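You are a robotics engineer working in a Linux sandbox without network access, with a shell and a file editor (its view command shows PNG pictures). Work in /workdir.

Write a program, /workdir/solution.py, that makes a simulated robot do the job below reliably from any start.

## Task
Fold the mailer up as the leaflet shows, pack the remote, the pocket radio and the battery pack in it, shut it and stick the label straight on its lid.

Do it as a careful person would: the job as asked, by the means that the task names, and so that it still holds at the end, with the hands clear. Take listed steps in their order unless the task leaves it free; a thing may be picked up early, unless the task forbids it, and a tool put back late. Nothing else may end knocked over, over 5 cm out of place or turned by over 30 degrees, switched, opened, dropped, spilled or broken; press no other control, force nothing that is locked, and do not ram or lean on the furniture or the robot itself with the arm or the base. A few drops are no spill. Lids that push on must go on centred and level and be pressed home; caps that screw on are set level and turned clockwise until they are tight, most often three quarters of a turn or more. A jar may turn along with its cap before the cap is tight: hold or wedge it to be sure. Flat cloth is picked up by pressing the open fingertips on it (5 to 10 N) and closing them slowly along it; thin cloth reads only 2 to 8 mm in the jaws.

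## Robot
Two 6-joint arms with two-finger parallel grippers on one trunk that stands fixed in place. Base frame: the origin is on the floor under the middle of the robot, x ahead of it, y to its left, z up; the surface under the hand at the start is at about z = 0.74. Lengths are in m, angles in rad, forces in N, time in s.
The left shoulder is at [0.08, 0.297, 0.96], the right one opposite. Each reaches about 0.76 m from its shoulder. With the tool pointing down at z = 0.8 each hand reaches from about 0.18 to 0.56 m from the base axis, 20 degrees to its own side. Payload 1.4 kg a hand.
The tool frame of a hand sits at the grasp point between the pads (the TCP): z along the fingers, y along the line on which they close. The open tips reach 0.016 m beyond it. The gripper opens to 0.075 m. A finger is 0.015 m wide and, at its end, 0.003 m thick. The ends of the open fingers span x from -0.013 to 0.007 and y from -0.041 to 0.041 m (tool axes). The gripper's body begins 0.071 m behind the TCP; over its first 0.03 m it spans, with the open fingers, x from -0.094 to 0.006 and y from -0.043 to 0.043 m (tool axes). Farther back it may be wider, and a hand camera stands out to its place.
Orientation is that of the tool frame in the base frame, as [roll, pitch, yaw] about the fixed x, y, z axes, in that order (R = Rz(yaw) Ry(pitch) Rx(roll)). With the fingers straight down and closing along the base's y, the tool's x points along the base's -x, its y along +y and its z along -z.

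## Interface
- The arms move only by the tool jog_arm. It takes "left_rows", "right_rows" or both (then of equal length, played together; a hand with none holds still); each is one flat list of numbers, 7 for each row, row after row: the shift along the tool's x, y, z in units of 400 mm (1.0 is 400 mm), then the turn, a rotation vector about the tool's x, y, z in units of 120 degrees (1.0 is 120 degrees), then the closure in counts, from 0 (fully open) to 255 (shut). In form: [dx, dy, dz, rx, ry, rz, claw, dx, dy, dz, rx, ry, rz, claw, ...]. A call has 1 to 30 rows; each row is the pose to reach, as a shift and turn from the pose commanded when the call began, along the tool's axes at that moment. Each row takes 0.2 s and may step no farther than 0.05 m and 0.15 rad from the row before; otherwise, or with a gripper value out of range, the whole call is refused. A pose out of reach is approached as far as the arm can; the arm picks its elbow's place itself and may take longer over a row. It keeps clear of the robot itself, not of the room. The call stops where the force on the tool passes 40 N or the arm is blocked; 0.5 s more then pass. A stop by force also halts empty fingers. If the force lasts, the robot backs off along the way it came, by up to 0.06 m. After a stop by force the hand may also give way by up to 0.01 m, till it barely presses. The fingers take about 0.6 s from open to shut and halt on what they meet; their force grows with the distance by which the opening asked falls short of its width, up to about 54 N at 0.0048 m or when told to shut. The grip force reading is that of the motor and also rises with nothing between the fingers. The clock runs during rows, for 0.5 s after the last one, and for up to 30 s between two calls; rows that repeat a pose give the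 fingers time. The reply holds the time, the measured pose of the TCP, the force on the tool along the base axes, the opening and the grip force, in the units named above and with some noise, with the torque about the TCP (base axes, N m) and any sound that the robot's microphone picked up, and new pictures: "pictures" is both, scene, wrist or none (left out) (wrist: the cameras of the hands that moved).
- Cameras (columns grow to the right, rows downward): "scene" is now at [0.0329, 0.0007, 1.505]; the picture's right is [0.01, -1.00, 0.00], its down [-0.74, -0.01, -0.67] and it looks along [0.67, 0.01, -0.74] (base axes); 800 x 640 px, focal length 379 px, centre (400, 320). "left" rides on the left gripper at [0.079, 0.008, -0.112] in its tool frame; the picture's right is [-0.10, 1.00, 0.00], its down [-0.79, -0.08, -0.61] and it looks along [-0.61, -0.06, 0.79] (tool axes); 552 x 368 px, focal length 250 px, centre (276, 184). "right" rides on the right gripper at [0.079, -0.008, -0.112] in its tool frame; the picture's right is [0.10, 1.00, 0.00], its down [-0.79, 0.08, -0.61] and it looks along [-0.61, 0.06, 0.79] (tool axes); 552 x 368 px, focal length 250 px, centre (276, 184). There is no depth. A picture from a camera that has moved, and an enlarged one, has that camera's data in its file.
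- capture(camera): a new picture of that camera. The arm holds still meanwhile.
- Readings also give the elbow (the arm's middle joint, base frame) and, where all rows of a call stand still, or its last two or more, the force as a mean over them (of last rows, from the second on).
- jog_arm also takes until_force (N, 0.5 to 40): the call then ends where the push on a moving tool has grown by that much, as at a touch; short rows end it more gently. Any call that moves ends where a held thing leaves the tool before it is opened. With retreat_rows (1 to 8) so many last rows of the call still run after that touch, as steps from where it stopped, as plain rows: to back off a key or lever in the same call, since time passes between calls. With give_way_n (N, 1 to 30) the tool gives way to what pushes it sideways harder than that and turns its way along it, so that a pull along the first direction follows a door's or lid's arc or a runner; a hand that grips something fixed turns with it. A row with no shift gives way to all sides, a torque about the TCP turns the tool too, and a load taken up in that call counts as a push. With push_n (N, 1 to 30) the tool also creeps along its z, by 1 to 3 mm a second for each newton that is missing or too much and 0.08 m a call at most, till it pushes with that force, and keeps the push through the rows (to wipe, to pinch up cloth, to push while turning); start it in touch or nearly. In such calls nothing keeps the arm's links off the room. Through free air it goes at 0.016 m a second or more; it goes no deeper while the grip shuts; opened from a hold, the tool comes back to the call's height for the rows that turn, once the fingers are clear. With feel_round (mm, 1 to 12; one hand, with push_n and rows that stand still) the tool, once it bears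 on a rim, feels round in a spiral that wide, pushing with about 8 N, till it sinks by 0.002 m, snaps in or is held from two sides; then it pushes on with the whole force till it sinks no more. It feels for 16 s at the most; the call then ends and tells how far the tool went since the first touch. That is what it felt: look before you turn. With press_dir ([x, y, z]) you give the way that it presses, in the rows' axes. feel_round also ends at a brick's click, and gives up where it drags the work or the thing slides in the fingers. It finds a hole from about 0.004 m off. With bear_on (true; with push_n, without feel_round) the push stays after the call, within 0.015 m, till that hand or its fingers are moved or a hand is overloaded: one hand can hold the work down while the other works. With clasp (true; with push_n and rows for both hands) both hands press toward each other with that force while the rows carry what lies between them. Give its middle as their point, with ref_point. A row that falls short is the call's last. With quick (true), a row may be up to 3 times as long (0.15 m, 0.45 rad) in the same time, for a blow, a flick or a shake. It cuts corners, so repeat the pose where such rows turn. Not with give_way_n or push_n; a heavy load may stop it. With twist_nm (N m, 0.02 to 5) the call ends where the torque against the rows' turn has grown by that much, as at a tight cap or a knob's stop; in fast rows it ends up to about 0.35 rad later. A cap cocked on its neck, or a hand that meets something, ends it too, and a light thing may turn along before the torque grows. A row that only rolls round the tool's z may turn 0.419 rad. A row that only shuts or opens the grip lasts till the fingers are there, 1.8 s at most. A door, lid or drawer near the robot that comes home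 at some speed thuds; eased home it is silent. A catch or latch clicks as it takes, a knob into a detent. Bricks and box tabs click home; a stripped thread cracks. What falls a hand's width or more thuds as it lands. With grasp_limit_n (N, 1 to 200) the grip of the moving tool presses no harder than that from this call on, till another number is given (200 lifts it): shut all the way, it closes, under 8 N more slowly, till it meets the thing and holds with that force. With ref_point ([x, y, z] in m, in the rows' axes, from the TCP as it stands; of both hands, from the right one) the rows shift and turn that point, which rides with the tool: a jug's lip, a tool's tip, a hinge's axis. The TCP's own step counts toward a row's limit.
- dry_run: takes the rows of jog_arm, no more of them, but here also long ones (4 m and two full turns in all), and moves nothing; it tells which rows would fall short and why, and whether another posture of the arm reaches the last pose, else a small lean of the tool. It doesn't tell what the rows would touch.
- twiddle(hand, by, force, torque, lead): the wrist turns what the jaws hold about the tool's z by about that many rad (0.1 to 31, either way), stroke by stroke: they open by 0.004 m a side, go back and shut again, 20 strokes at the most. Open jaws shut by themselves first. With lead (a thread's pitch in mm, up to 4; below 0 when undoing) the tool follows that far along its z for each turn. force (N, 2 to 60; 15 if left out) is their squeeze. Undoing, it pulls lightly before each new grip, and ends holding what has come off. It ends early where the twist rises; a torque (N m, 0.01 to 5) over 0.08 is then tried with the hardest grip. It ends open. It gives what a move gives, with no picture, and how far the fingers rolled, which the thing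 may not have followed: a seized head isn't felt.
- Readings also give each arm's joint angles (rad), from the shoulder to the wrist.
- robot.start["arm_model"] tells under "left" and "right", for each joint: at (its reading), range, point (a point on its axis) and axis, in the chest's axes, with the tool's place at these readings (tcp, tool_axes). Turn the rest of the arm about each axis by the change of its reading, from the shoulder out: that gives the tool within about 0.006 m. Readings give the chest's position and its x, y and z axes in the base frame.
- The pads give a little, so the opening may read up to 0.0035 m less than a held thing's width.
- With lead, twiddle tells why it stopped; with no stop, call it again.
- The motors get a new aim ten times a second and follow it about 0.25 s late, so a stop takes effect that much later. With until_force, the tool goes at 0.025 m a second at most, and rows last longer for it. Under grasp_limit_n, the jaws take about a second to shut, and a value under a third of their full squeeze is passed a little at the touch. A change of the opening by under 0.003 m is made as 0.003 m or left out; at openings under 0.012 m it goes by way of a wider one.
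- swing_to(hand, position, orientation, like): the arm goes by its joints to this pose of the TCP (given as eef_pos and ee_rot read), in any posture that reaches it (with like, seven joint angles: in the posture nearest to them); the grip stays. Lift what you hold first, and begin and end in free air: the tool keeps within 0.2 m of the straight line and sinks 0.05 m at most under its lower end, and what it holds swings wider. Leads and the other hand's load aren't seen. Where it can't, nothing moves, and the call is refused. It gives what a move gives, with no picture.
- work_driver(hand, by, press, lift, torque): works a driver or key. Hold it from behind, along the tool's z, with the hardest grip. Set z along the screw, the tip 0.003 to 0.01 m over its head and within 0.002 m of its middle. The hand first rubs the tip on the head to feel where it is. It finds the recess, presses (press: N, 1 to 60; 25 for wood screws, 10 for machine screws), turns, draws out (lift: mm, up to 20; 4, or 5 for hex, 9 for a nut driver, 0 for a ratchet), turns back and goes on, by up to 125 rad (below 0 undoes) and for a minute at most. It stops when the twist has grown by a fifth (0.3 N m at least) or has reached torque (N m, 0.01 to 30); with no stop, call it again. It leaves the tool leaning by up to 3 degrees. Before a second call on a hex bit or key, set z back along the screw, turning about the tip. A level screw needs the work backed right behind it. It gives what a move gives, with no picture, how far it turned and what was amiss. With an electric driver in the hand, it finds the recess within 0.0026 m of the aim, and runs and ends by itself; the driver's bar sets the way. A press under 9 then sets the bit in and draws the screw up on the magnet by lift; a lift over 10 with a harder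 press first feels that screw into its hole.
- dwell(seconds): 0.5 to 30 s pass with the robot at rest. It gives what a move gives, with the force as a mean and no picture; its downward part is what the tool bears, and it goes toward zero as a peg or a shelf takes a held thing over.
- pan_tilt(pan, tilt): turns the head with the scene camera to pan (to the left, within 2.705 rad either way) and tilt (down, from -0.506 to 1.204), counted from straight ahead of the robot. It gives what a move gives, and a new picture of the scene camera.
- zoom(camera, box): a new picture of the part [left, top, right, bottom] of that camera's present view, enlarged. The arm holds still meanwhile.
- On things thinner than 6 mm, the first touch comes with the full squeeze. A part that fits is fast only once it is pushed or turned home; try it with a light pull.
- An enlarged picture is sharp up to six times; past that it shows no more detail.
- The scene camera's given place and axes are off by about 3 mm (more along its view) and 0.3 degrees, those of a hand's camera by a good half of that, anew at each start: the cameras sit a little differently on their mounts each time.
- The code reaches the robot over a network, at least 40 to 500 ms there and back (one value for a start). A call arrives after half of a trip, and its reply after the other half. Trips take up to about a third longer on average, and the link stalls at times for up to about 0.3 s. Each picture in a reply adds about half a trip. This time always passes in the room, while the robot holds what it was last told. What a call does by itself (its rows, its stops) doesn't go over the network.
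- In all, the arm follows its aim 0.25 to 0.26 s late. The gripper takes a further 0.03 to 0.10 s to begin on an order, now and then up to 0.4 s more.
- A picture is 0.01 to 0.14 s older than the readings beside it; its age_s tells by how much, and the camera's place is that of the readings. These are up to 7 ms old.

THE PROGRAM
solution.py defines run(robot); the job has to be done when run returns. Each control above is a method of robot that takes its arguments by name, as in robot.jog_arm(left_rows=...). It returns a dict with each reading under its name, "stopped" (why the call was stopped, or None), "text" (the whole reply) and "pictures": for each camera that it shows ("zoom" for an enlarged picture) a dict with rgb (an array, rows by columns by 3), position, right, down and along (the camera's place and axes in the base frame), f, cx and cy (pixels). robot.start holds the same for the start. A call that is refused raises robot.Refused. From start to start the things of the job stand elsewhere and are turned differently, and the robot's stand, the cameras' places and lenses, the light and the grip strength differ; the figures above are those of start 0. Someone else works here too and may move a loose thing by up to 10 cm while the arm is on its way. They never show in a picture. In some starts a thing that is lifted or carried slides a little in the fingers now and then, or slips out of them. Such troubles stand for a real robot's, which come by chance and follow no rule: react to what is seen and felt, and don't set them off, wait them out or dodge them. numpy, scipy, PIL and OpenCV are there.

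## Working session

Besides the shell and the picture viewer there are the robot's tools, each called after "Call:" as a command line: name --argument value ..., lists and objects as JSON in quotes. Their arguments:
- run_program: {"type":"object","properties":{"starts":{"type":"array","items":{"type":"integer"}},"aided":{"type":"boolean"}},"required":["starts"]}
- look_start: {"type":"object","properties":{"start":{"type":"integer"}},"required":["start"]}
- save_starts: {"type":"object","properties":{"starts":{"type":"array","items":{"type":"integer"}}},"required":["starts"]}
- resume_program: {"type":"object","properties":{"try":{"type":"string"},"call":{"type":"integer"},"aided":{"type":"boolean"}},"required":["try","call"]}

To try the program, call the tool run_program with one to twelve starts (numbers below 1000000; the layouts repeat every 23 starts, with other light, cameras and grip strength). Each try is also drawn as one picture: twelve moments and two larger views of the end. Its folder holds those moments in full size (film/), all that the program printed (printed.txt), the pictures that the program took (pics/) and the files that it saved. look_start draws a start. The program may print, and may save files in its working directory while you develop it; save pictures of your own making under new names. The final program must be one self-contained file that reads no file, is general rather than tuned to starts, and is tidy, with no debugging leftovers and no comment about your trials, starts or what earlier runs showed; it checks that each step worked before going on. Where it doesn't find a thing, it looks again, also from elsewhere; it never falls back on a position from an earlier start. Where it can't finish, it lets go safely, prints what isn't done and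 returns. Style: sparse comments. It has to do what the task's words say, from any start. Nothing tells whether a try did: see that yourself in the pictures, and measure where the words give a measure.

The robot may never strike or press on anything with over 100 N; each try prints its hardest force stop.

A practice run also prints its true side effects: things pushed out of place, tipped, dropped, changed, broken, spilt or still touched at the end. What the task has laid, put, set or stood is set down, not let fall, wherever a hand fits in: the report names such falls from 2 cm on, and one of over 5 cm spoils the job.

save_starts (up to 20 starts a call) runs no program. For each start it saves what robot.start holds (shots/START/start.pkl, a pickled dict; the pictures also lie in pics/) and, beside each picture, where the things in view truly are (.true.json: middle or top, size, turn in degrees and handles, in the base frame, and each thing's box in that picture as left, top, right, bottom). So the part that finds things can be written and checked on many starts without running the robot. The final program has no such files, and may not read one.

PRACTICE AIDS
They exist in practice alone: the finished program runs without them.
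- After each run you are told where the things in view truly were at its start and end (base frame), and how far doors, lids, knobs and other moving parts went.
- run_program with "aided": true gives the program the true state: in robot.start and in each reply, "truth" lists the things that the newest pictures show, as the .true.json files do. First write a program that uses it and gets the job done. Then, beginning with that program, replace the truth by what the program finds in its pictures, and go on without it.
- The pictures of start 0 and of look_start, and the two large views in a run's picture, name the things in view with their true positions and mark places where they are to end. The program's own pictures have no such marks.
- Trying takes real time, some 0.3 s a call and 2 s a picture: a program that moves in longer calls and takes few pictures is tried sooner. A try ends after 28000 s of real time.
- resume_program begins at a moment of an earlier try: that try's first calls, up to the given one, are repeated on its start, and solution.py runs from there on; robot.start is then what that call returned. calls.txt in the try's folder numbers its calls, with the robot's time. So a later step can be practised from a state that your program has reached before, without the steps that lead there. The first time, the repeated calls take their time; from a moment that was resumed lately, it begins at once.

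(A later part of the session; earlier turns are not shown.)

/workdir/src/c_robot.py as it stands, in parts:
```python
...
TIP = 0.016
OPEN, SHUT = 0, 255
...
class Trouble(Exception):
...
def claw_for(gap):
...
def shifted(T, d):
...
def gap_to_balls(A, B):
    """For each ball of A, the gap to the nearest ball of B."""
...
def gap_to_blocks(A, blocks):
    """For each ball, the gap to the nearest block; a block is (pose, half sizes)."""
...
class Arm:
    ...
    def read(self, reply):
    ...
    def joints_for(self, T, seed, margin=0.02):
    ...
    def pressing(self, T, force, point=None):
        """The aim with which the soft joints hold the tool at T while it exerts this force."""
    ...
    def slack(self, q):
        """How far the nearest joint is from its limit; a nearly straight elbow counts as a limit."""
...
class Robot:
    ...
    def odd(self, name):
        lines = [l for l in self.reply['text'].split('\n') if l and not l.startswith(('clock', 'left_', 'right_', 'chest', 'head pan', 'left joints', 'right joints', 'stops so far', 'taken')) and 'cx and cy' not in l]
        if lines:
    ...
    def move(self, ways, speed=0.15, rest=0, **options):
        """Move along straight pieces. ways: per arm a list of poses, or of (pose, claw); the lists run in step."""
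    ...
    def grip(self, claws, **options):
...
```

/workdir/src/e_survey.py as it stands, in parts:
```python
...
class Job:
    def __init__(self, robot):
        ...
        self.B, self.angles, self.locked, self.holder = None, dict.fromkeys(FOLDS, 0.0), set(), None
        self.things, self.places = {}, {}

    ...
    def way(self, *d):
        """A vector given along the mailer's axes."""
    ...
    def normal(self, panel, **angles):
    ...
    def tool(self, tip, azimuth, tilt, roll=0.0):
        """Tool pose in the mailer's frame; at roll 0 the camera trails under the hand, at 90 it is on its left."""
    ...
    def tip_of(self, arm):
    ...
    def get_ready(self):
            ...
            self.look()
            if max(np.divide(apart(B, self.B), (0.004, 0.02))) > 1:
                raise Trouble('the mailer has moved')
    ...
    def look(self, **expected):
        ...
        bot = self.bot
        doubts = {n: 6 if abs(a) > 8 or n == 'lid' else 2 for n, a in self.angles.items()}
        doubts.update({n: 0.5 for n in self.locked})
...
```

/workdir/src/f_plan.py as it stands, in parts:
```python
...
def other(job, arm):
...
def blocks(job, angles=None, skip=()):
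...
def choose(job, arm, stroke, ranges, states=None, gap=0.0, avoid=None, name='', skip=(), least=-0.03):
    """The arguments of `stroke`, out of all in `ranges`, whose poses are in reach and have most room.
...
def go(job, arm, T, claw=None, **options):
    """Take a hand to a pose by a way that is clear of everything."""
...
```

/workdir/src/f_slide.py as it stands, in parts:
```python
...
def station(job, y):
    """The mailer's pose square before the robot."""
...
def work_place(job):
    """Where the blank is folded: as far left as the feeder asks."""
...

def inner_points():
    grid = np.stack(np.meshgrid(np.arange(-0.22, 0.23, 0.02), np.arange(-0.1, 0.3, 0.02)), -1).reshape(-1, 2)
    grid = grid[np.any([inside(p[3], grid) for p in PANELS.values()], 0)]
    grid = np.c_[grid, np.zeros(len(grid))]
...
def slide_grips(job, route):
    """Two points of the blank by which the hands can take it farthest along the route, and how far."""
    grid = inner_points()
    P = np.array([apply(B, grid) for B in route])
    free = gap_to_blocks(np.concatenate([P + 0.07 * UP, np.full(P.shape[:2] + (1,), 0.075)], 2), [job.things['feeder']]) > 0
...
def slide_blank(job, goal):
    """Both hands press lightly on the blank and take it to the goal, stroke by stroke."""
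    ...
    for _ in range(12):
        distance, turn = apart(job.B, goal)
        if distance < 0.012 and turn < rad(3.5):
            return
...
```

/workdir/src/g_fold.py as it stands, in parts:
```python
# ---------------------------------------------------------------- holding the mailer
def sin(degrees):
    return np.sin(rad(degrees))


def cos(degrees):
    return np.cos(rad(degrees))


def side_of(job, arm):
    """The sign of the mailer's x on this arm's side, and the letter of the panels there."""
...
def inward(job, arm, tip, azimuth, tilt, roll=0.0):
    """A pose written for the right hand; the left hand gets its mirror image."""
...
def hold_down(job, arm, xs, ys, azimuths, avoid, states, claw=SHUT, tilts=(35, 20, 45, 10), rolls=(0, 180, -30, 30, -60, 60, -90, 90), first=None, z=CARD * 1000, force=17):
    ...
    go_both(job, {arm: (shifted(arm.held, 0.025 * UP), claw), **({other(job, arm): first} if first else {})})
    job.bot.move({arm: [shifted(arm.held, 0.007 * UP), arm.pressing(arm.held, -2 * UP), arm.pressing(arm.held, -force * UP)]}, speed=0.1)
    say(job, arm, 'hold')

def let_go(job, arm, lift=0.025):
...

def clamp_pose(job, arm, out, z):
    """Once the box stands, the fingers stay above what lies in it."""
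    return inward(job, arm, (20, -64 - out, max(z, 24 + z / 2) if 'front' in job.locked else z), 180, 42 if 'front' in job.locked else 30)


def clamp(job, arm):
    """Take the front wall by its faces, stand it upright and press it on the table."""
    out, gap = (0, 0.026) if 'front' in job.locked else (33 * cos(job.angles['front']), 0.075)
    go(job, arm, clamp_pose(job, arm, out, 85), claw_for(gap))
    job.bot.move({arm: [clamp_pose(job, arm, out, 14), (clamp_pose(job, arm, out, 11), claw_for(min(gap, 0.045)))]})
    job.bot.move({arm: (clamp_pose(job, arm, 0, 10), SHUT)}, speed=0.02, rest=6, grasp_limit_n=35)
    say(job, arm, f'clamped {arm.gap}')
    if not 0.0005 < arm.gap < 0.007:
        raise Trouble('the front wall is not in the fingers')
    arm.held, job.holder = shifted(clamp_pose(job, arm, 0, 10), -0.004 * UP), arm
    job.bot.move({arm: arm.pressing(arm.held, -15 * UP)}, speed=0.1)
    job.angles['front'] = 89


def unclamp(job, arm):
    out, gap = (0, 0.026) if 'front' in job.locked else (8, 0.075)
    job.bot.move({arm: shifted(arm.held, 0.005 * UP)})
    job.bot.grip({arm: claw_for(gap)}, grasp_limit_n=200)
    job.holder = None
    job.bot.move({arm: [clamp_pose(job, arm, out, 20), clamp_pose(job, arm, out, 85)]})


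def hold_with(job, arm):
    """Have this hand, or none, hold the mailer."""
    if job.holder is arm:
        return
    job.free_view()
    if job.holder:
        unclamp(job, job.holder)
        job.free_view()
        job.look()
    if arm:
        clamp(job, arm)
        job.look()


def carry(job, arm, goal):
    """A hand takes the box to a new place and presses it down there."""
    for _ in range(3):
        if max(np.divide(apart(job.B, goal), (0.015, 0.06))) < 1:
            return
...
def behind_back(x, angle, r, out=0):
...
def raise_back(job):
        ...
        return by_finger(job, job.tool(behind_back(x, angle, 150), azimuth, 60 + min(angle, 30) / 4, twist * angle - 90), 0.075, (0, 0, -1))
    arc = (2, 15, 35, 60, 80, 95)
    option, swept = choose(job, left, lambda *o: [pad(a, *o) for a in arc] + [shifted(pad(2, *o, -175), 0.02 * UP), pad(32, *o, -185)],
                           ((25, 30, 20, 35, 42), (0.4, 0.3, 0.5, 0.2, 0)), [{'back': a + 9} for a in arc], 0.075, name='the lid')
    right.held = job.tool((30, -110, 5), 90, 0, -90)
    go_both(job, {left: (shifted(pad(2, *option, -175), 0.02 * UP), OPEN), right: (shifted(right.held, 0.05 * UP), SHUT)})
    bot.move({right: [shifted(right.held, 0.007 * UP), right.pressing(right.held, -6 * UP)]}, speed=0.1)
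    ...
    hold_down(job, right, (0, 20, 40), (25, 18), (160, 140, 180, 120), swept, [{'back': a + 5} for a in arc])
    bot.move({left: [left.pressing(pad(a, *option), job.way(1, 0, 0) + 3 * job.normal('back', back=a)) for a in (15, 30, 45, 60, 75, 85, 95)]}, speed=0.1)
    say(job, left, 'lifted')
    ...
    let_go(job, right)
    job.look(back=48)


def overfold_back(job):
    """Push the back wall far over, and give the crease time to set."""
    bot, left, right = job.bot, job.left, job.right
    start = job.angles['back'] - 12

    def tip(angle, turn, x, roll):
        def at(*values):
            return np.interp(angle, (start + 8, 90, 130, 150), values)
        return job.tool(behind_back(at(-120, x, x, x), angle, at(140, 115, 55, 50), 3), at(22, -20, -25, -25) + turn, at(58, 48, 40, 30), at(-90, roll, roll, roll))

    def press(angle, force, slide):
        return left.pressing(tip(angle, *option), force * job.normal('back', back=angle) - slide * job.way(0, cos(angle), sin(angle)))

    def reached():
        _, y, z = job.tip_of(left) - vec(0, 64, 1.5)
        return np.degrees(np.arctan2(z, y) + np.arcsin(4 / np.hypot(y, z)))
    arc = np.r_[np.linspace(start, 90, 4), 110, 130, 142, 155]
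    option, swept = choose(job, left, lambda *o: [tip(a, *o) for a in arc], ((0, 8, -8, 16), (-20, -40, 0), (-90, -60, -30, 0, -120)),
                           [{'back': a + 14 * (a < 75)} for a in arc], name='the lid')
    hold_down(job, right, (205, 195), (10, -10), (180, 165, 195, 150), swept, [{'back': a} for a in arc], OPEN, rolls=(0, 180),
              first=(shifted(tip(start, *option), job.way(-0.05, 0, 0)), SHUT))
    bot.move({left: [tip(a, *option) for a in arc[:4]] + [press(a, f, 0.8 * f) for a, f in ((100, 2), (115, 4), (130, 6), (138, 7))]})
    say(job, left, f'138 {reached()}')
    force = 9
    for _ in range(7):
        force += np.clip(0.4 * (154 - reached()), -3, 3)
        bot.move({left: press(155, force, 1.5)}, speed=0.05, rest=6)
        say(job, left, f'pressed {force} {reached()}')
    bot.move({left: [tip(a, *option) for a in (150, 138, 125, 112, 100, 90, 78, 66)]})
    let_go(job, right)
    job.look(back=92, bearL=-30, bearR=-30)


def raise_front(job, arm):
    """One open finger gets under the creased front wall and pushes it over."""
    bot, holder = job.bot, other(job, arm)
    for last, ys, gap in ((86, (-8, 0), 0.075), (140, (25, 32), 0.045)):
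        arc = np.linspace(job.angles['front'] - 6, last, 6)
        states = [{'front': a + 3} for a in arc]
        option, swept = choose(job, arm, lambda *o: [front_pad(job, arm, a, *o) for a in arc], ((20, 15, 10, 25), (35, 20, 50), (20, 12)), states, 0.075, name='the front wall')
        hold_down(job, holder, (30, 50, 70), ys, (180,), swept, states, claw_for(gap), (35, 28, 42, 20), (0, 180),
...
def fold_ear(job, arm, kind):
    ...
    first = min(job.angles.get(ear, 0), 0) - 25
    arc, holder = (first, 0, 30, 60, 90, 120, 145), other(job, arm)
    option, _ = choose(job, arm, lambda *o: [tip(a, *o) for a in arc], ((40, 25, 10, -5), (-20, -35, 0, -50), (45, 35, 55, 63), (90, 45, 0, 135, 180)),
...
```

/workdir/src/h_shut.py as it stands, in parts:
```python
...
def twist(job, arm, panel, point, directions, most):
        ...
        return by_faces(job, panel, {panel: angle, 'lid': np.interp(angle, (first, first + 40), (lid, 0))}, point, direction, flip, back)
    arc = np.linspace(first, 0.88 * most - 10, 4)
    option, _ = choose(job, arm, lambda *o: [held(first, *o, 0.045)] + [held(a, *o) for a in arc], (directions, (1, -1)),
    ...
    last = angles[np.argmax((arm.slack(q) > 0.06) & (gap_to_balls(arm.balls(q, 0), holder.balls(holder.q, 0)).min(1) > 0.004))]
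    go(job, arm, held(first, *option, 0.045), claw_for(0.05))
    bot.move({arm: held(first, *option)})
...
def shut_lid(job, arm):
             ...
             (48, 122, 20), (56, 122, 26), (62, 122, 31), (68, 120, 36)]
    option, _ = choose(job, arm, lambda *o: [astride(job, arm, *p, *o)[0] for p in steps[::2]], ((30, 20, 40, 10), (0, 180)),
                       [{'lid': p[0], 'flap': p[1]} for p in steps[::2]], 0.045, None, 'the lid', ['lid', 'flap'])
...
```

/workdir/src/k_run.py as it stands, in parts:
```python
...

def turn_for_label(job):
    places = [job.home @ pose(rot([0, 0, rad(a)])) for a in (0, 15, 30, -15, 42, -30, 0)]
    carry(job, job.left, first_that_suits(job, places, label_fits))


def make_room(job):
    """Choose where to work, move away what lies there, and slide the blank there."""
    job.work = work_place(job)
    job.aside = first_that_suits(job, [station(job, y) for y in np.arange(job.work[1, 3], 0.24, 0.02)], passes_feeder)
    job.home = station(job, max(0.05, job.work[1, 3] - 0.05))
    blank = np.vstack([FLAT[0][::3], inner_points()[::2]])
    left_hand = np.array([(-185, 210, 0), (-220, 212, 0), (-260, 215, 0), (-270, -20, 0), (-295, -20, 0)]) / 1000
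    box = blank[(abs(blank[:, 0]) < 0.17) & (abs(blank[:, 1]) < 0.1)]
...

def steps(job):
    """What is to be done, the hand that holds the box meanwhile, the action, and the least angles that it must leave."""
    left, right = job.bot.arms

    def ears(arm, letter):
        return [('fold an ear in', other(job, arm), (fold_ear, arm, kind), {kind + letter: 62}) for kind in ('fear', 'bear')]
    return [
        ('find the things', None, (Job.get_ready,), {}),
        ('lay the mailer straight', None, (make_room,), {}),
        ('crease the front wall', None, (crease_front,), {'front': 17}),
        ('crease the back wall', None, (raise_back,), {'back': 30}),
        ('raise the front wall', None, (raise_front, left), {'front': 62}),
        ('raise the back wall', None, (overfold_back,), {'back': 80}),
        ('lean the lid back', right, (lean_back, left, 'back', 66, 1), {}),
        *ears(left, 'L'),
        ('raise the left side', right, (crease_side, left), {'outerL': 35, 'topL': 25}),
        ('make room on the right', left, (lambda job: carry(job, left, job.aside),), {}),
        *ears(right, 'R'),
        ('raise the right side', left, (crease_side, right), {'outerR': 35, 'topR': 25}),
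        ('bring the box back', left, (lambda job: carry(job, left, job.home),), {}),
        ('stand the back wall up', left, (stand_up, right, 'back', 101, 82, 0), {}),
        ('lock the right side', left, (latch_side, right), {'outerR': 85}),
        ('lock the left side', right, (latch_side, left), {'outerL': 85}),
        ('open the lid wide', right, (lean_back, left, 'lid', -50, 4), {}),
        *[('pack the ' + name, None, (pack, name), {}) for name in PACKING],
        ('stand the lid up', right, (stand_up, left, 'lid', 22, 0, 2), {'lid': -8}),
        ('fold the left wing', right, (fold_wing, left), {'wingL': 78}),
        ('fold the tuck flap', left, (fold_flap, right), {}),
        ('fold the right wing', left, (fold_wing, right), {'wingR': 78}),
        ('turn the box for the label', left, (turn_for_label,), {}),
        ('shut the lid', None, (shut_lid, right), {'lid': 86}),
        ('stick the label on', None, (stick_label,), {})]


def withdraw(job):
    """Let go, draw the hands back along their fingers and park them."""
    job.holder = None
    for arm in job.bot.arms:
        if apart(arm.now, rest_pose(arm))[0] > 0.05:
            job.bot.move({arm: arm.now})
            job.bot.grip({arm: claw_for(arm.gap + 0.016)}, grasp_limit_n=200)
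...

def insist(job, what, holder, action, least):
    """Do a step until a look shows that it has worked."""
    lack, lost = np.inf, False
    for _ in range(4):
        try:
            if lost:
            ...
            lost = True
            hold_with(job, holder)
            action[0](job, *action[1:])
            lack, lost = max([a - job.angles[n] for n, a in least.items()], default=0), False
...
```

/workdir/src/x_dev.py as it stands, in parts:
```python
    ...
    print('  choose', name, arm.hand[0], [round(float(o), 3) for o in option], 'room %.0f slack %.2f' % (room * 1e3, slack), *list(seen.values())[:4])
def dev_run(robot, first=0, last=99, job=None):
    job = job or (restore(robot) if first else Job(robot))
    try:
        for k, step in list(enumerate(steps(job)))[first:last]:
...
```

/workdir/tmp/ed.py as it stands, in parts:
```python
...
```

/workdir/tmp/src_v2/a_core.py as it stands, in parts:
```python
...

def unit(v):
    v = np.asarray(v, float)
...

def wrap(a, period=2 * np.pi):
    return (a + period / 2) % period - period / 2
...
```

```bash
cd /workdir; cp -r src tmp/src_v3; cat > tmp/e1.py <<'EOF'
exec(open('/workdir/tmp/ed.py').read())
# gentler touch
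sub('g_fold','''    job.bot.move({arm: [shifted(arm.held, 0.007 * UP), arm.pressing(arm.held, -2 * UP), arm.pressing(arm.held, -force * UP)]}, speed=0.1)
''','''    job.bot.move({arm: [shifted(arm.held, h * UP) for h in (0.008, 0.003, -0.001)] + [arm.pressing(arm.held, -f * UP) for f in (2.5, 4, force)]}, speed=0.1)
''')
cut('g_fold','def clamp_pose','def hold_with','''def clamp_pose(job, arm, out, z):
    return inward(job, arm, (20, -64 - out, z), 180, 30)


def clamp(job, arm):
    """Take the front wall by its faces, stand it upright and press it on the table."""
    out = 33 * cos(job.angles['front'])
    go(job, arm, clamp_pose(job, arm, out, 85), OPEN)
    job.bot.move({arm: [clamp_pose(job, arm, out, 14), (clamp_pose(job, arm, out, 11), claw_for(0.045))]})
    job.bot.move({arm: (clamp_pose(job, arm, 0, 10), SHUT)}, speed=0.02, rest=6, grasp_limit_n=35)
    say(job, arm, f'clamped {arm.gap}')
    if not 0.0005 < arm.gap < 0.007:
        raise Trouble('the front wall is not in the fingers')
    job.angles['front'] = 89
    return clamp_pose(job, arm, 0, 6)


def clamp_side(job, arm):
    """Take a finished side wall by its faces, above what lies in the box and clear of the lid's wing."""
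    def astride(z, y, lean, roll):
        T = inward(job, arm, (99.7, y, z), 180, 0, roll)
        return hinge(apply(T, [0, 0, TIP]), job.way(1, 0, 0), rad(lean)) @ T
    letter = side_of(job, arm)[1]
    option, _ = choose(job, arm, lambda *o: [astride(z, *o) for z in (85, 38)], ((-36, -42), (30, 22, 38, 14), (90, -90)), [{}, {'flap': 100, 'lid': 5}], 0.036,
                       name='a side wall', skip=[n + letter for n in ('outer', 'top', 'inner', 'fear', 'bear')])
    go(job, arm, astride(85, *option), claw_for(0.04))
    job.bot.move({arm: astride(40, *option)}, speed=0.1)
    job.bot.grip({arm: SHUT}, grasp_limit_n=30)
    say(job, arm, f'clamped {arm.gap}')
    if not 0.005 < arm.gap < 0.014:
        raise Trouble('the side wall is not in the fingers')
    return arm.now


def unclamp(job, arm):
    job.bot.move({arm: shifted(arm.held, 0.003 * UP)})
    job.bot.grip({arm: claw_for(0.036 if 'front' in job.locked else 0.075)}, grasp_limit_n=200)
    job.holder = None
    out = job.way(0, -0.008 * ('front' not in job.locked), 0)
    job.bot.move({arm: [shifted(arm.held, out + z * UP) for z in (0.014, 0.085 - job.tip_of(arm)[2] / 1000)]})


''')
sub('g_fold','''    if arm:
        clamp(job, arm)
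        job.look()
''','''    if arm:
        arm.held, job.holder = (clamp_side if 'front' in job.locked else clamp)(job, arm), arm
        job.bot.move({arm: arm.pressing(arm.held, -15 * UP)}, speed=0.1)
        job.look()
''')
sub('g_fold','''def carry(job, arm, goal):
    """A hand takes the box to a new place and presses it down there."""
    for _ in range(3):
        if max(np.divide(apart(job.B, goal), (0.015, 0.06))) < 1:''','''def carry(job, arm, goal):
    """A hand takes the box to a new place and presses it down there."""
    for _ in range(3):
        if near_to(job.B, goal, 0.015, 3.5):''')
sub('a_core','''def wrap(''','''def near_to(A, B, distance, degrees):
    return max(np.divide(apart(A, B), (distance, rad(degrees)))) < 1


def wrap(''')
sub('e_survey',"if max(np.divide(apart(B, self.B), (0.004, 0.02))) > 1:","if not near_to(B, self.B, 0.004, 1.2):")
sub('e_survey',"doubts = {n: 6 if abs(a) > 8 or n == 'lid' else 2","doubts = {n: 6 if abs(a) > 8 or n in ('lid', 'wingL', 'wingR') else 2")
# raise_back: the finger passes under the wing at a third of its height
sub('g_fold',"    arc = (2, 15, 35, 60, 80, 95)\n","    low = np.clip(job.angles['front'] / 3, 5, 11)\n    arc = (low, 20, 35, 60, 80, 95)\n")
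sub('g_fold',"pad(2, *o, -175)","pad(low, *o, -175)")
sub('g_fold',"pad(2, *option","pad(low, *option",0)
sub('g_fold',"for a in (15, 30, 45, 60, 75, 85, 95)]","for a in (18, 30, 45, 60, 75, 85, 95)]")
sub('g_fold',"    job.look(back=48)","    job.angles['wingL'] += 8\n    job.look(back=48)")
cut('g_fold','def overfold_back','def raise_front','''def overfold_back(job):
    """Draw the lid over by its far end, where that takes little force; then press the back wall down till its crease has set."""
    bot, left, right = job.bot, job.left, job.right
    start = job.angles['back'] - 12

    def tip(k, turn, tilt, roll, angle=None):
        def at(*values):
            return np.interp(k, range(7), values)
        angle = angle or at(*np.maximum((start, start + 22, 82, 105, 135, 143, 153), start + 12 * np.arange(7).clip(0, 3)))
        point = behind_back(at(-120, -112, -66, -62, -55, -35, -20), angle, at(140, 150, 205, 210, 200, 130, 58), 3)
        return job.tool(point, at(22, 15, 0, -8, -15, -20, -25) + turn, at(58, 58, tilt, tilt - 4, tilt - 12, 38, 30), at(-90, -90, roll, roll, roll, roll, roll))

    def press(k, force, angle=None):
        return left.pressing(tip(k, *option, angle), force * job.normal('back', back=angle or slope(k)))

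    def slope(k):
        return np.interp(k, (0, 2, 3, 4, 6), (start + 12, max(82, start + 24), 105, 135, 153))

    def reached():
        _, y, z = job.tip_of(left) - vec(0, 64, 1.5)
        return 180 - np.degrees(np.arctan2(z, -y) - np.arcsin(4 / max(np.hypot(y, z), 20)))
    ks = np.arange(0, 6.1, 0.5)
    option, swept = choose(job, left, lambda *o: [tip(k, *o) for k in ks], ((0, 8, -8, 16, -16), (58, 50, 65), (-90, -60, -120, -30)),
                           [{'back': slope(k) + 3 * (k < 6)} for k in ks], name='the lid')
    hold_down(job, right, (205, 195), (10, -10), (180, 165, 195, 150), swept, [{'back': slope(k)} for k in ks], OPEN, (35, 20, 10, 42), (0, 180),
              first=(shifted(tip(0, *option), job.way(-0.05, 0, 0)), SHUT))
    bot.move({left: [press(k, min(k, 2)) for k in ks[:9]]}, speed=0.12)
    say(job, left, f'over {reached()}')
    bot.move({left: [press(k, force) for k, force in zip(ks[9:], (3, 4, 6, 9))]}, speed=0.1)
    say(job, left, f'down {reached()}')
    force = 11
    for _ in range(6):
        force = np.clip(force + np.clip(0.4 * (155 - reached()), -3, 3), 4, 17)
        bot.move({left: press(6, force, 156)}, speed=0.05, rest=6)
        say(job, left, f'pressed {force:.0f} {reached():.0f}')
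    bot.move({left: [tip(6, *option, 140)] + [tip(k, *option, angle) for k, angle in ((5.5, 128), (5, 115), (4.5, 100), (4, 85))]})
    let_go(job, right)
    job.look(back=92, bearL=-30, bearR=-30)


''')
sub('g_fold',"arc, holder = (first, 0, 30, 60, 90, 120, 145), other(job, arm)","arc, holder = np.linspace(first, 145, 15), other(job, arm)")
# twist
cut('h_shut',"    arc = np.linspace(first, 0.88","    go(job, arm, held(first",'''    arc, beside = np.linspace(first, 0.88 * most - 10, 7), holder.balls(holder.q, holder.gap)
    option, _ = choose(job, arm, lambda *o: [held(first, *o, 0.045)] + [held(a, *o) for a in arc], (directions, (1, -1)),
                       [{panel: a} for a in (first, *arc)], 0.003, beside, 'a fold of the lid', [panel])
    last = arc[-1]
    while last < most:
        q = arm.joints_for(held(last + 2, *option), arm.chain.at, -0.3)[0]
        balls = arm.balls(q, 0)
        if arm.slack(q) < 0.06 or min(gap_to_balls(balls, beside).min(), gap_to_blocks(balls, blocks(job, skip=[panel])).min()) < 0.002:
            break
        last += 2
''')
sub('h_shut',"((30, 20, 40, 10), (0, 180))","((30, 38, 20, 46, 54), (0, 180))")
# sliding only by flat panels
sub('f_slide','''def inner_points():
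    grid = np.stack(np.meshgrid(np.arange(-0.22, 0.23, 0.02), np.arange(-0.1, 0.3, 0.02)), -1).reshape(-1, 2)
    grid = grid[np.any([inside(p[3], grid) for p in PANELS.values()], 0)]''','''def inner_points(angles):
    """Points well inside the blank's outline, on the panels that lie flat."""
    grid = np.stack(np.meshgrid(np.arange(-0.22, 0.23, 0.02), np.arange(-0.1, 0.3, 0.02)), -1).reshape(-1, 2)
    grid = grid[np.any([inside(PANELS[name][3], grid) for name, T in panel_frames(np.eye(4), angles).items() if T[2, 2] > cos(8)], 0)]''')
sub('f_slide',"    grid = inner_points()\n","    grid = inner_points(job.angles)\n")
sub('f_slide','''        distance, turn = apart(job.B, goal)
        if distance < 0.012 and turn < rad(3.5):''','''        if near_to(job.B, goal, 0.012, 3.5):''')
sub('k_run',"inner_points()[::2]","inner_points({})[::2]")
cut('g_fold','def sin(degrees)','def side_of')
sub('a_core','''def unit(v):''','''def sin(degrees):
    return np.sin(rad(degrees))


def cos(degrees):
    return np.cos(rad(degrees))


def unit(v):''')
cut('k_run','def turn_for_label','def make_room','''def turn_for_label(job):
    places = [job.stations['home'] @ pose(rot([0, 0, rad(a)])) for a in (0, 15, 30, -15, 42, -30, 0)]
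    job.stations['last'] = first_that_suits(job, places, label_fits)
    carry(job, job.left, job.stations['last'])


''')
cut('k_run','    job.work = work_place','    blank = np','''    work = work_place(job)
    aside = first_that_suits(job, [station(job, y) for y in np.arange(work[1, 3], 0.24, 0.02)], passes_feeder)
    home = station(job, max(0.05, work[1, 3] - 0.05))
    job.stations = {'work': work, 'aside': aside, 'home': home}
''')
s=open('/workdir/src/k_run.py').read().replace('job.work','work').replace('job.aside','aside').replace('job.home','home'); open('/workdir/src/k_run.py','w').write(s)
sub('e_survey',"self.things, self.places = {}, {}","self.things, self.places, self.stations = {}, {}, {}")
cut('k_run','def steps(job)','def withdraw','''def steps(job):
    """What is to be done, where, the hand that holds the box meanwhile, the action, and the least angles that it must leave."""
    left, right = job.bot.arms

    def side(arm, place):
        letter = side_of(job, arm)[1]
        ears = [(f'fold a {arm.hand} ear in', place, other(job, arm), (fold_ear, arm, kind), {kind + letter: 62}) for kind in ('fear', 'bear')]
        return ears + [(f'raise the {arm.hand} side', place, other(job, arm), (crease_side, arm), {'outer' + letter: 35, 'top' + letter: 25})]
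    return [
        ('find the things', None, None, (Job.get_ready,), {}),
        ('lay the mailer straight', None, None, (make_room,), {}),
        ('crease the front wall', 'work', None, (crease_front,), {'front': 15}),
        ('crease the back wall', 'work', None, (raise_back,), {'back': 30}),
        ('raise the front wall', 'work', None, (raise_front, left), {'front': 62}),
        ('raise the back wall', 'work', None, (overfold_back,), {'back': 85}),
        ('lean the lid back', 'work', right, (lean_back, left, 'back', 66, 1), {}),
        *side(left, 'work'),
        *side(right, 'aside'),
        ('stand the back wall up', 'home', left, (stand_up, right, 'back', 101, 82, 0), {}),
        ('lock the right side', 'home', left, (latch_side, right), {'outerR': 85}),
        ('lock the left side', 'home', right, (latch_side, left), {'outerL': 85}),
        ('open the lid wide', 'home', right, (lean_back, left, 'lid', -50, 4), {}),
        *[('pack the ' + name, 'home', None, (pack, name), {}) for name in PACKING],
        ('stand the lid up', 'home', right, (stand_up, left, 'lid', 22, 0, 2), {'lid': -8}),
        ('fold the left wing', 'home', right, (fold_wing, left), {'wingL': 78}),
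        ('fold the tuck flap', 'home', left, (fold_flap, right), {}),
        ('fold the right wing', 'home', left, (fold_wing, right), {'wingR': 78}),
        ('turn the box for the label', None, left, (turn_for_label,), {}),
        ('shut the lid', 'last', None, (shut_lid, left), {'lid': 86}),
        ('stick the label on', None, None, (stick_label,), {})]


def bring(job, place, holder):
    """See that the mailer is at its place and held as it should be."""
    if holder:
        hold_with(job, holder)
    if place and holder:
        carry(job, holder, job.stations[place])
    elif place and not near_to(job.B, job.stations[place], 0.04, 7):
        if job.angles['front'] < 55:
            slide_blank(job, job.stations[place])
        elif job.angles['lid'] < 30:
            carry(job, job.left if job.B[1, 3] > 0 else job.right, job.stations[place])
    hold_with(job, holder)


''')
sub('k_run','def insist(job, what, holder, action, least):','def insist(job, what, place, holder, action, least):')
sub('k_run','''            hold_with(job, holder)
            action[0]''','''            bring(job, place, holder)
            action[0]''')
sub('k_run','for _ in range(4):\n        try:','for _ in range(5):\n        try:')
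sub('c_robot',"'stops so far', 'taken')","'stops so far', 'taken', 'hardest press')")
sub('x_dev','''def dev_run(robot, first=0, last=99, job=None):
    job = job or (restore(robot) if first else Job(robot))
''','''_print, _brief = print, []
def dev_run(robot, first=0, last=99, job=None, quiet=False):
    global print
    if quiet:
        _out = open('log.txt', 'w')
        def print(*a, **k):
            _print(*a, file=_out, flush=True)
            if isinstance(a[0], str) and a[0].startswith(('GAVE', 'CRASH', 'ALL DONE')): _print(*a)
    job = job or (restore(robot) if first else Job(robot))
''')
EOF
python3 tmp/e1.py; cat tmp/fake2.py
```

```text
"""kinematic dry run of the whole job:  python3 tmp/fake2.py START [first last]"""
import sys,os,pickle,glob,numpy as np,time
exec(''.join(open(f).read() for f in sorted(glob.glob('/workdir/src/[a-x]_*.py'))))
os.makedirs('/tmp/fake',exist_ok=True); os.chdir('/tmp/fake')
N=int(sys.argv[1])
class Refused(Exception): pass
class Fake:
    Refused=Refused
    def __init__(s):
        s.start=pickle.load(open(f'/workdir/shots/{N}/start.pkl','rb')); s.arms={h:Arm(s.start,h) for h in HANDS}
        s.order={h:a.order.copy() for h,a in s.arms.items()}; s.q={h:a.q.copy() for h,a in s.arms.items()}; s.claw={h:0 for h in HANDS}; s.t=0; s.n=0; s.pics=0
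    def reply(s,dt):
        s.t+=dt+0.3; r=dict(clock=s.t,stopped=None,text='',pictures={})
        for h in HANDS:
            T=s.arms[h].chain.frames(s.q[h])[0]
            r[h+'_eef_pos']=T[:3,3].tolist(); r[h+'_ee_rot']=Rotation.from_matrix(T[:3,:3]).as_euler('xyz').tolist()
            r[h+'_joint angles']=np.insert(s.q[h],2,0).tolist(); r[h+'_finger_gap']=max(0.002,round(0.075*(1-s.claw[h]/255),4)); r[h+'_wrist_force']=[0,0,0]; r[h+'_gripper_force']=0
        for k in ('scene','zoom','left','right'): r['pictures'][k]=s.start['pictures']['scene']
        return r
    def check(s):
        A,B=(s.arms[h].balls(s.q[h],0.075*(1-s.claw[h]/255)) for h in HANDS)
        jm=min(np.minimum(s.q[h]-a.chain.range[:,0],a.chain.range[:,1]-s.q[h]).min() for h,a in s.arms.items())
        T=[job.things[n] for n in ('feeder','leaflet','wall') if n in job.things]
        return [jm*1e2,1e3*gap_to_balls(A,B).min(),1e3*gap_to_blocks(np.vstack([A,B]),FIXED[1:]).min(),1e3*gap_to_blocks(np.vstack([A,B]),T).min() if T else 99]
    def jog_arm(s,**k):
        s.n+=1; rows={h:np.reshape(k[h+'_rows'],(-1,7)) for h in HANDS if h+'_rows' in k}; n=len(next(iter(rows.values()))); assert n<=30
        O=dict(s.order); C=[]
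        for i in range(n):
            for h,r in rows.items():
                T=O[h]@pose(rot(r[i,3:6]*rad(120)),r[i,:3]*0.4); d,a=apart(T,s.order[h])
                if d>0.05 or a>0.15: print('   FAKE refused step',h,i,d,a)
                s.order[h]=T; s.q[h],m=s.arms[h].chain.solve(T,s.q[h]); s.claw[h]=r[i,6]
                if m>0.002: print('   FAKE miss',h,i,m)
            if i%2==0 or i==n-1: C.append(s.check())
        c=np.min(C,0)
        if c[0]<1.5 or c[1:].min()<2: print('   call',s.n,'rows',n,list(rows),'joint %.0f arms %.0f stand %.0f things %.0f'%tuple(c),'<<<<<<')
        return s.reply(0.2*n+0.5)
    def __getattr__(s,name):
        if name.startswith('_'): raise AttributeError
        def f(**k): s.n+=1; return s.reply(k.get('seconds',0))
        return f
d=pickle.load(open(f'/workdir/runs/048_start{N}/survey.pkl','rb'))
TR={t['name'].replace('pocket ',''):t for w in d['views'].values() for t in w['truth'] or []}
def get_ready(job):
    job.park(); job.B=d['B']; w=d['views']['all']; v=View.__new__(View); v.__dict__.update(w['view']); v.table=table_tint([v])
    job.bot.overview=lambda *a: v
    job.measure_room()
    for n in SIZES: job.note(n,shifted(flat_pose(*TR[n]['centre'][:2],rad(TR[n]['yaw'])),0.075*UP*(n=='label')))
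    print('low',job.low,'high',job.high)
def look(job,**e):
    job.angles.update(e); job.bot.robot.pics+=1
    if 'last_goal' in globals() and last_goal is not None: pass
Job.get_ready=get_ready; Job.look=look
def search(job,n): return job.note(n,job.places[n])
Job.search=search; Job.spot=lambda job,view,name,near=None,z=None: label_goal(job) if z else None
find_thing=lambda *a,**k: None
holds=lambda arm,name: True
robot_mask=lambda *a: 0
audit_thing=lab=peek=say=checkpoint=lambda *a,**k: None
_sd=set_down
def set_down(job,name,goal,*a):
    _sd(job,name,goal,*a); job.places[name]=flat_pose(*goal[:2,3],yaw_of(goal)); print('  SET',name,goal[:2,3])
def seek_in_box(job,name): job.note(name,job.places[name]); return True
_dn=draw_near
def draw_near(job,name):
    _dn(job,name); F=job.places[name]; job.places[name]=flat_pose(*(F[:2,3]-0.035*unit((F[:3,3]-job.left.chain.point[0])[:2])),yaw_of(F)); print('  DREW',name)
_ins=insist
def insist(job,what,holder,action,least):
    hold_with(job,holder); action[0](job,*action[1:])
f=Fake(); job=Job(f); t0=time.time()
dev_run(f,0,int(sys.argv[2]) if len(sys.argv)>2 else 99,job)
print('sim time %.0f calls %d looks %d cpu %.0f'%(f.t,f.n,f.pics,time.time()-t0))
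```

```bash
cd /workdir; python3 - <<'EOF'
s=open('tmp/fake2.py').read()
s=s.replace("def insist(job,what,holder,action,least):\n    hold_with(job,holder);","def insist(job,what,place,holder,action,least):\n    bring(job,place,holder);")
s=s.replace("max(0.002,round","max(0.009 if 'job' in globals() and 'front' in job.locked else 0.002,round")
open('tmp/fake2.py','w').write(s)
EOF
time tmp/fall.sh 0 11; sed -n '/STEP 3/,/STEP 13/p;/STEP 20/,$p' /tmp/fake/0.txt | cut -c1-170
```

```text
#### 0
1:places [0.39 0.03] [0.39 0.19] [0.39 0.05]
1:  SET battery pack [0.4  0.44]
17:  SET remote [0.427 0.05 ]
18:  choose the radio l [0.0, 0.0, 0.0, 34.0, -1.0, 0.0] room -12 slack 0.54 outerL:-12@3/body12 topL:-11@3/body12 fearL:-8@3/body12 innerL:-6@3/body1
18:  SET radio [0.371 0.022]
19:  SET battery pack [0.369 0.102]
20:   call 264 rows 4 ['right'] joint 15 arms 373 stand -32 things 162 <<<<<<
20:   call 265 rows 14 ['left'] joint 16 arms 273 stand -32 things 116 <<<<<<
20:   call 266 rows 21 ['left'] joint 25 arms 150 stand -32 things 115 <<<<<<
20:   call 267 rows 9 ['left'] joint 19 arms 166 stand -32 things 114 <<<<<<
21:   call 268 rows 17 ['left'] joint 10 arms 217 stand -32 things 115 <<<<<<
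21:   call 269 rows 2 ['left'] joint 31 arms 185 stand -32 things 162 <<<<<<
21:   call 270 rows 1 ['left'] joint 32 arms 202 stand -32 things 162 <<<<<<
21:   call 271 rows 27 ['left'] joint 30 arms 3 stand -32 things 162 <<<<<<
21:   call 273 rows 12 ['left'] joint 30 arms 15 stand -32 things 162 <<<<<<
21:   call 274 rows 1 ['left'] joint 30 arms 116 stand -32 things 162 <<<<<<
21:   call 275 rows 2 ['left'] joint 15 arms 119 stand -32 things 162 <<<<<<
21:   call 276 rows 22 ['left'] joint 21 arms 129 stand -32 things 162 <<<<<<
21:   call 277 rows 22 ['left'] joint 20 arms 138 stand -32 things 162 <<<<<<
21:   call 278 rows 6 ['left'] joint 56 arms 157 stand -32 things 162 <<<<<<
21:   call 279 rows 4 ['left'] joint 44 arms 142 stand -32 things 162 <<<<<<
21:   call 280 rows 4 ['left'] joint 39 arms 144 stand -32 things 162 <<<<<<
21:   call 282 rows 7 ['left'] joint 41 arms 126 stand -32 things 162 <<<<<<
21:   call 283 rows 3 ['left'] joint 56 arms 144 stand -32 things 162 <<<<<<
22:   call 284 rows 14 ['left'] joint 15 arms 199 stand -32 things 162 <<<<<<
22:   call 285 rows 3 ['right'] joint 15 arms 369 stand -17 things 173 <<<<<<
22:   call 292 rows 4 ['left'] joint 14 arms 422 stand -38 things 55 <<<<<<
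22:   call 293 rows 22 ['right'] joint 10 arms 149 stand -38 things 50 <<<<<<
22:   call 294 rows 2 ['right'] joint 45 arms 120 stand -38 things 180 <<<<<<
22:   call 295 rows 1 ['right'] joint 45 arms 140 stand -38 things 180 <<<<<<
22:   call 296 rows 18 ['right'] joint 8 arms 60 stand -38 things 145 <<<<<<
22:   call 298 rows 8 ['right'] joint 23 arms 58 stand -38 things 151 <<<<<<
22:   call 299 rows 1 ['right'] joint 45 arms 77 stand -38 things 174 <<<<<<
22:   call 300 rows 2 ['right'] joint 45 arms 95 stand -38 things 174 <<<<<<
23:   call 301 rows 17 ['right'] joint 32 arms 125 stand -38 things 21 <<<<<<
23:   call 302 rows 2 ['right'] joint 34 arms 198 stand -38 things 9 <<<<<<
23:   call 303 rows 1 ['right'] joint 36 arms 212 stand -38 things 9 <<<<<<
23:   call 304 rows 18 ['right'] joint 37 arms 7 stand -38 things 16 <<<<<<
23:   call 306 rows 8 ['right'] joint 44 arms 34 stand -38 things 152 <<<<<<
23:   call 307 rows 1 ['right'] joint 45 arms 136 stand -38 things 152 <<<<<<
23:   call 308 rows 2 ['right'] joint 33 arms 142 stand -38 things 160 <<<<<<
23:   call 309 rows 17 ['right'] joint 37 arms 158 stand -38 things 111 <<<<<<
23:   call 310 rows 17 ['right'] joint 26 arms 193 stand -38 things 70 <<<<<<
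23:   call 311 rows 6 ['right'] joint 13 arms 164 stand -38 things 75 <<<<<<
23:   call 312 rows 4 ['right'] joint 6 arms 150 stand -38 things 102 <<<<<<
23:   call 313 rows 4 ['right'] joint 3 arms 149 stand -38 things 114 <<<<<<
23:   call 315 rows 7 ['right'] joint 4 arms 133 stand -38 things 112 <<<<<<
23:   call 316 rows 3 ['right'] joint 12 arms 150 stand -38 things 76 <<<<<<
25:   call 317 rows 14 ['right'] joint 14 arms 214 stand -38 things 55 <<<<<<
25:   call 318 rows 3 ['left'] joint 14 arms 424 stand -20 things 55 <<<<<<
26:   call 346 rows 23 ['right'] joint 5 arms -58 stand 76 things 113 <<<<<<
26:   call 347 rows 2 ['right'] joint 71 arms -55 stand 76 things 271 <<<<<<
26:   call 348 rows 16 ['right'] joint 71 arms -53 stand 49 things 238 <<<<<<
26:  go left lack 7 ends [-32, 24]
26:   call 349 rows 17 ['left'] joint 74 arms -28 stand 49 things 238 <<<<<<
26:sim time 878 calls 364 looks 40 cpu 37
#### 11
1:places [0.424 0.   ] [0.424 0.04 ] [0.424 0.05 ]
1:  SET radio [0.36 0.38]
4:   call 54 rows 4 ['right'] joint 82 arms -0 stand 71 things 89 <<<<<<
5:GAVE UP a pose is out of the left arm's reach (4, 0.012) ['insist:69', 'overfold_back:1630', 'move:518', 'note_miss:524']
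5:sim time 180 calls 73 looks 6 cpu 7
== STEP 3 crease the back wall
  choose the lid l [20.0, 0.4] room 5 slack 0.42
  choose a place to hold the mailer r [0.0, 25.0, 140.0, 45.0, -60.0] room 16 slack 0.77
== STEP 4 raise the front wall
  choose the front wall l [10.0, 20.0, 20.0] room 2 slack 0.70 stand:2@0/fin15
  choose a place to hold the mailer r [70.0, 0.0, 180.0, 35.0, 0.0] room -5 slack 0.97 fearR:-5@5/fin15 arm:-5@0/fin13 front:-2@5/fin15
   call 53 rows 24 ['left'] joint 50 arms 7 stand -5 things 55 <<<<<<
   call 54 rows 8 ['right'] joint 67 arms 7 stand -5 things 43 <<<<<<
  choose the front wall l [10.0, 35.0, 20.0] room 10 slack 0.70
  choose a place to hold the mailer r [70.0, 32.0, 180.0, 35.0, 0.0] room 5 slack 1.00
== STEP 5 raise the back wall
  choose the lid l [-8.0, 58.0, -90.0] room 6 slack 0.42
  choose a place to hold the mailer r [195.0, -10.0, 165.0, 42.0, 0.0] room 11 slack 0.62
== STEP 6 lean the lid back
  choose the lid l [115.0, 55.0, 90.0] room 12 slack 0.49
== STEP 7 fold a left ear in
  choose an ear l [25.0, 0.0, 45.0, 135.0] room 8 slack 0.32
== STEP 8 fold a left ear in
  choose an ear l [-5.0, -35.0, 63.0, 90.0] room -2 slack 0.44 bearL:-2@0/fin9 fearL:0@14/fin12
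== STEP 9 raise the left side
  choose the side l [-15.0, 12.0] room 13 slack 0.55
== STEP 10 fold a right ear in
  choose an ear r [10.0, 0.0, 45.0, 135.0] room 4 slack 0.26
== STEP 11 fold a right ear in
  choose an ear r [10.0, -35.0, 63.0, 90.0] room 0 slack 0.26 bearR:0@1/fin6 fearR:1@14/fin12
== STEP 12 raise the right side
  choose the side r [-15.0, 12.0] room 13 slack 0.62
== STEP 13 stand the back wall up
== STEP 20 stand the lid up
  choose a side wall r [-36.0, 38.0, 90.0] room -2 slack 0.83 stand:-2@1/body12 front:-2@1/fin9
   call 264 rows 4 ['right'] joint 15 arms 373 stand -32 things 162 <<<<<<
  choose the lid l [180.0, 40.0, 90.0] room -4 slack 0.20 wingL:-4@1/fin12 lid:-1@1/fin9
   call 265 rows 14 ['left'] joint 16 arms 273 stand -32 things 116 <<<<<<
   call 266 rows 21 ['left'] joint 25 arms 150 stand -32 things 115 <<<<<<
   call 267 rows 9 ['left'] joint 19 arms 166 stand -32 things 114 <<<<<<
== STEP 21 fold the left wing
  choose a fold of the lid l [-20.0, -1.0] room 33 slack 0.30
   call 268 rows 17 ['left'] joint 10 arms 217 stand -32 things 115 <<<<<<
   call 269 rows 2 ['left'] joint 31 arms 185 stand -32 things 162 <<<<<<
   call 270 rows 1 ['left'] joint 32 arms 202 stand -32 things 162 <<<<<<
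   call 271 rows 27 ['left'] joint 30 arms 3 stand -32 things 162 <<<<<<
   call 273 rows 12 ['left'] joint 30 arms 15 stand -32 things 162 <<<<<<
   call 274 rows 1 ['left'] joint 30 arms 116 stand -32 things 162 <<<<<<
   call 275 rows 2 ['left'] joint 15 arms 119 stand -32 things 162 <<<<<<
  choose a wing l [55.0, 180.0] room 8 slack 0.39
   call 276 rows 22 ['left'] joint 21 arms 129 stand -32 things 162 <<<<<<
   call 277 rows 22 ['left'] joint 20 arms 138 stand -32 things 162 <<<<<<
   call 278 rows 6 ['left'] joint 56 arms 157 stand -32 things 162 <<<<<<
   call 279 rows 4 ['left'] joint 44 arms 142 stand -32 things 162 <<<<<<
   call 280 rows 4 ['left'] joint 39 arms 144 stand -32 things 162 <<<<<<
   call 282 rows 7 ['left'] joint 41 arms 126 stand -32 things 162 <<<<<<
   call 283 rows 3 ['left'] joint 56 arms 144 stand -32 things 162 <<<<<<
== STEP 22 fold the tuck flap
   call 284 rows 14 ['left'] joint 15 arms 199 stand -32 things 162 <<<<<<
   call 285 rows 3 ['right'] joint 15 arms 369 stand -17 things 173 <<<<<<
  choose a side wall l [-36.0, 38.0, 90.0] room -2 slack 0.51 stand:-2@1/body12 front:-2@1/fin9
   call 292 rows 4 ['left'] joint 14 arms 422 stand -38 things 55 <<<<<<
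  choose a fold of the lid r [-135.0, 1.0] room 44 slack 0.35
   call 293 rows 22 ['right'] joint 10 arms 149 stand -38 things 50 <<<<<<
   call 294 rows 2 ['right'] joint 45 arms 120 stand -38 things 180 <<<<<<
   call 295 rows 1 ['right'] joint 45 arms 140 stand -38 things 180 <<<<<<
   call 296 rows 18 ['right'] joint 8 arms 60 stand -38 things 145 <<<<<<
   call 298 rows 8 ['right'] joint 23 arms 58 stand -38 things 151 <<<<<<
   call 299 rows 1 ['right'] joint 45 arms 77 stand -38 things 174 <<<<<<
   call 300 rows 2 ['right'] joint 45 arms 95 stand -38 things 174 <<<<<<
== STEP 23 fold the right wing
  choose a fold of the lid r [-160.0, 1.0] room 3 slack 0.32
   call 301 rows 17 ['right'] joint 32 arms 125 stand -38 things 21 <<<<<<
   call 302 rows 2 ['right'] joint 34 arms 198 stand -38 things 9 <<<<<<
   call 303 rows 1 ['right'] joint 36 arms 212 stand -38 things 9 <<<<<<
   call 304 rows 18 ['right'] joint 37 arms 7 stand -38 things 16 <<<<<<
   call 306 rows 8 ['right'] joint 44 arms 34 stand -38 things 152 <<<<<<
   call 307 rows 1 ['right'] joint 45 arms 136 stand -38 things 152 <<<<<<
   call 308 rows 2 ['right'] joint 33 arms 142 stand -38 things 160 <<<<<<
  choose a wing r [40.0, 180.0] room 6 slack 0.04
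   call 309 rows 17 ['right'] joint 37 arms 158 stand -38 things 111 <<<<<<
   call 310 rows 17 ['right'] joint 26 arms 193 stand -38 things 70 <<<<<<
   call 311 rows 6 ['right'] joint 13 arms 164 stand -38 things 75 <<<<<<
   call 312 rows 4 ['right'] joint 6 arms 150 stand -38 things 102 <<<<<<
   call 313 rows 4 ['right'] joint 3 arms 149 stand -38 things 114 <<<<<<
   call 315 rows 7 ['right'] joint 4 arms 133 stand -38 things 112 <<<<<<
   call 316 rows 3 ['right'] joint 12 arms 150 stand -38 things 76 <<<<<<
== STEP 24 turn the box for the label
  choose the label r [0.0, -1.0, 40.0, 48.0] room 22 slack 0.06
== STEP 25 shut the lid
   call 317 rows 14 ['right'] joint 14 arms 214 stand -38 things 55 <<<<<<
   call 318 rows 3 ['left'] joint 14 arms 424 stand -20 things 55 <<<<<<
  choose the lid l [30.0, 0.0] room 35 slack 0.33
== STEP 26 stick the label on
  choose the label r [0.0, -1.0, 40.0, 48.0] room 22 slack 0.06
   call 346 rows 23 ['right'] joint 5 arms -58 stand 76 things 113 <<<<<<
   call 347 rows 2 ['right'] joint 71 arms -55 stand 76 things 271 <<<<<<
   call 348 rows 16 ['right'] joint 71 arms -53 stand 49 things 238 <<<<<<
  choose a place to hold the mailer l [-20.0, 25.0, 180.0, 35.0, 0.0] room 21 slack 1.01
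  go left lack 7 ends [-32, 24]
   call 349 rows 17 ['left'] joint 74 arms -28 stand 49 things 238 <<<<<<
ALL DONE
sim time 878 calls 364 looks 40 cpu 37
real	0m37.497s
user	0m42.259s
sys	0m2.183s
```

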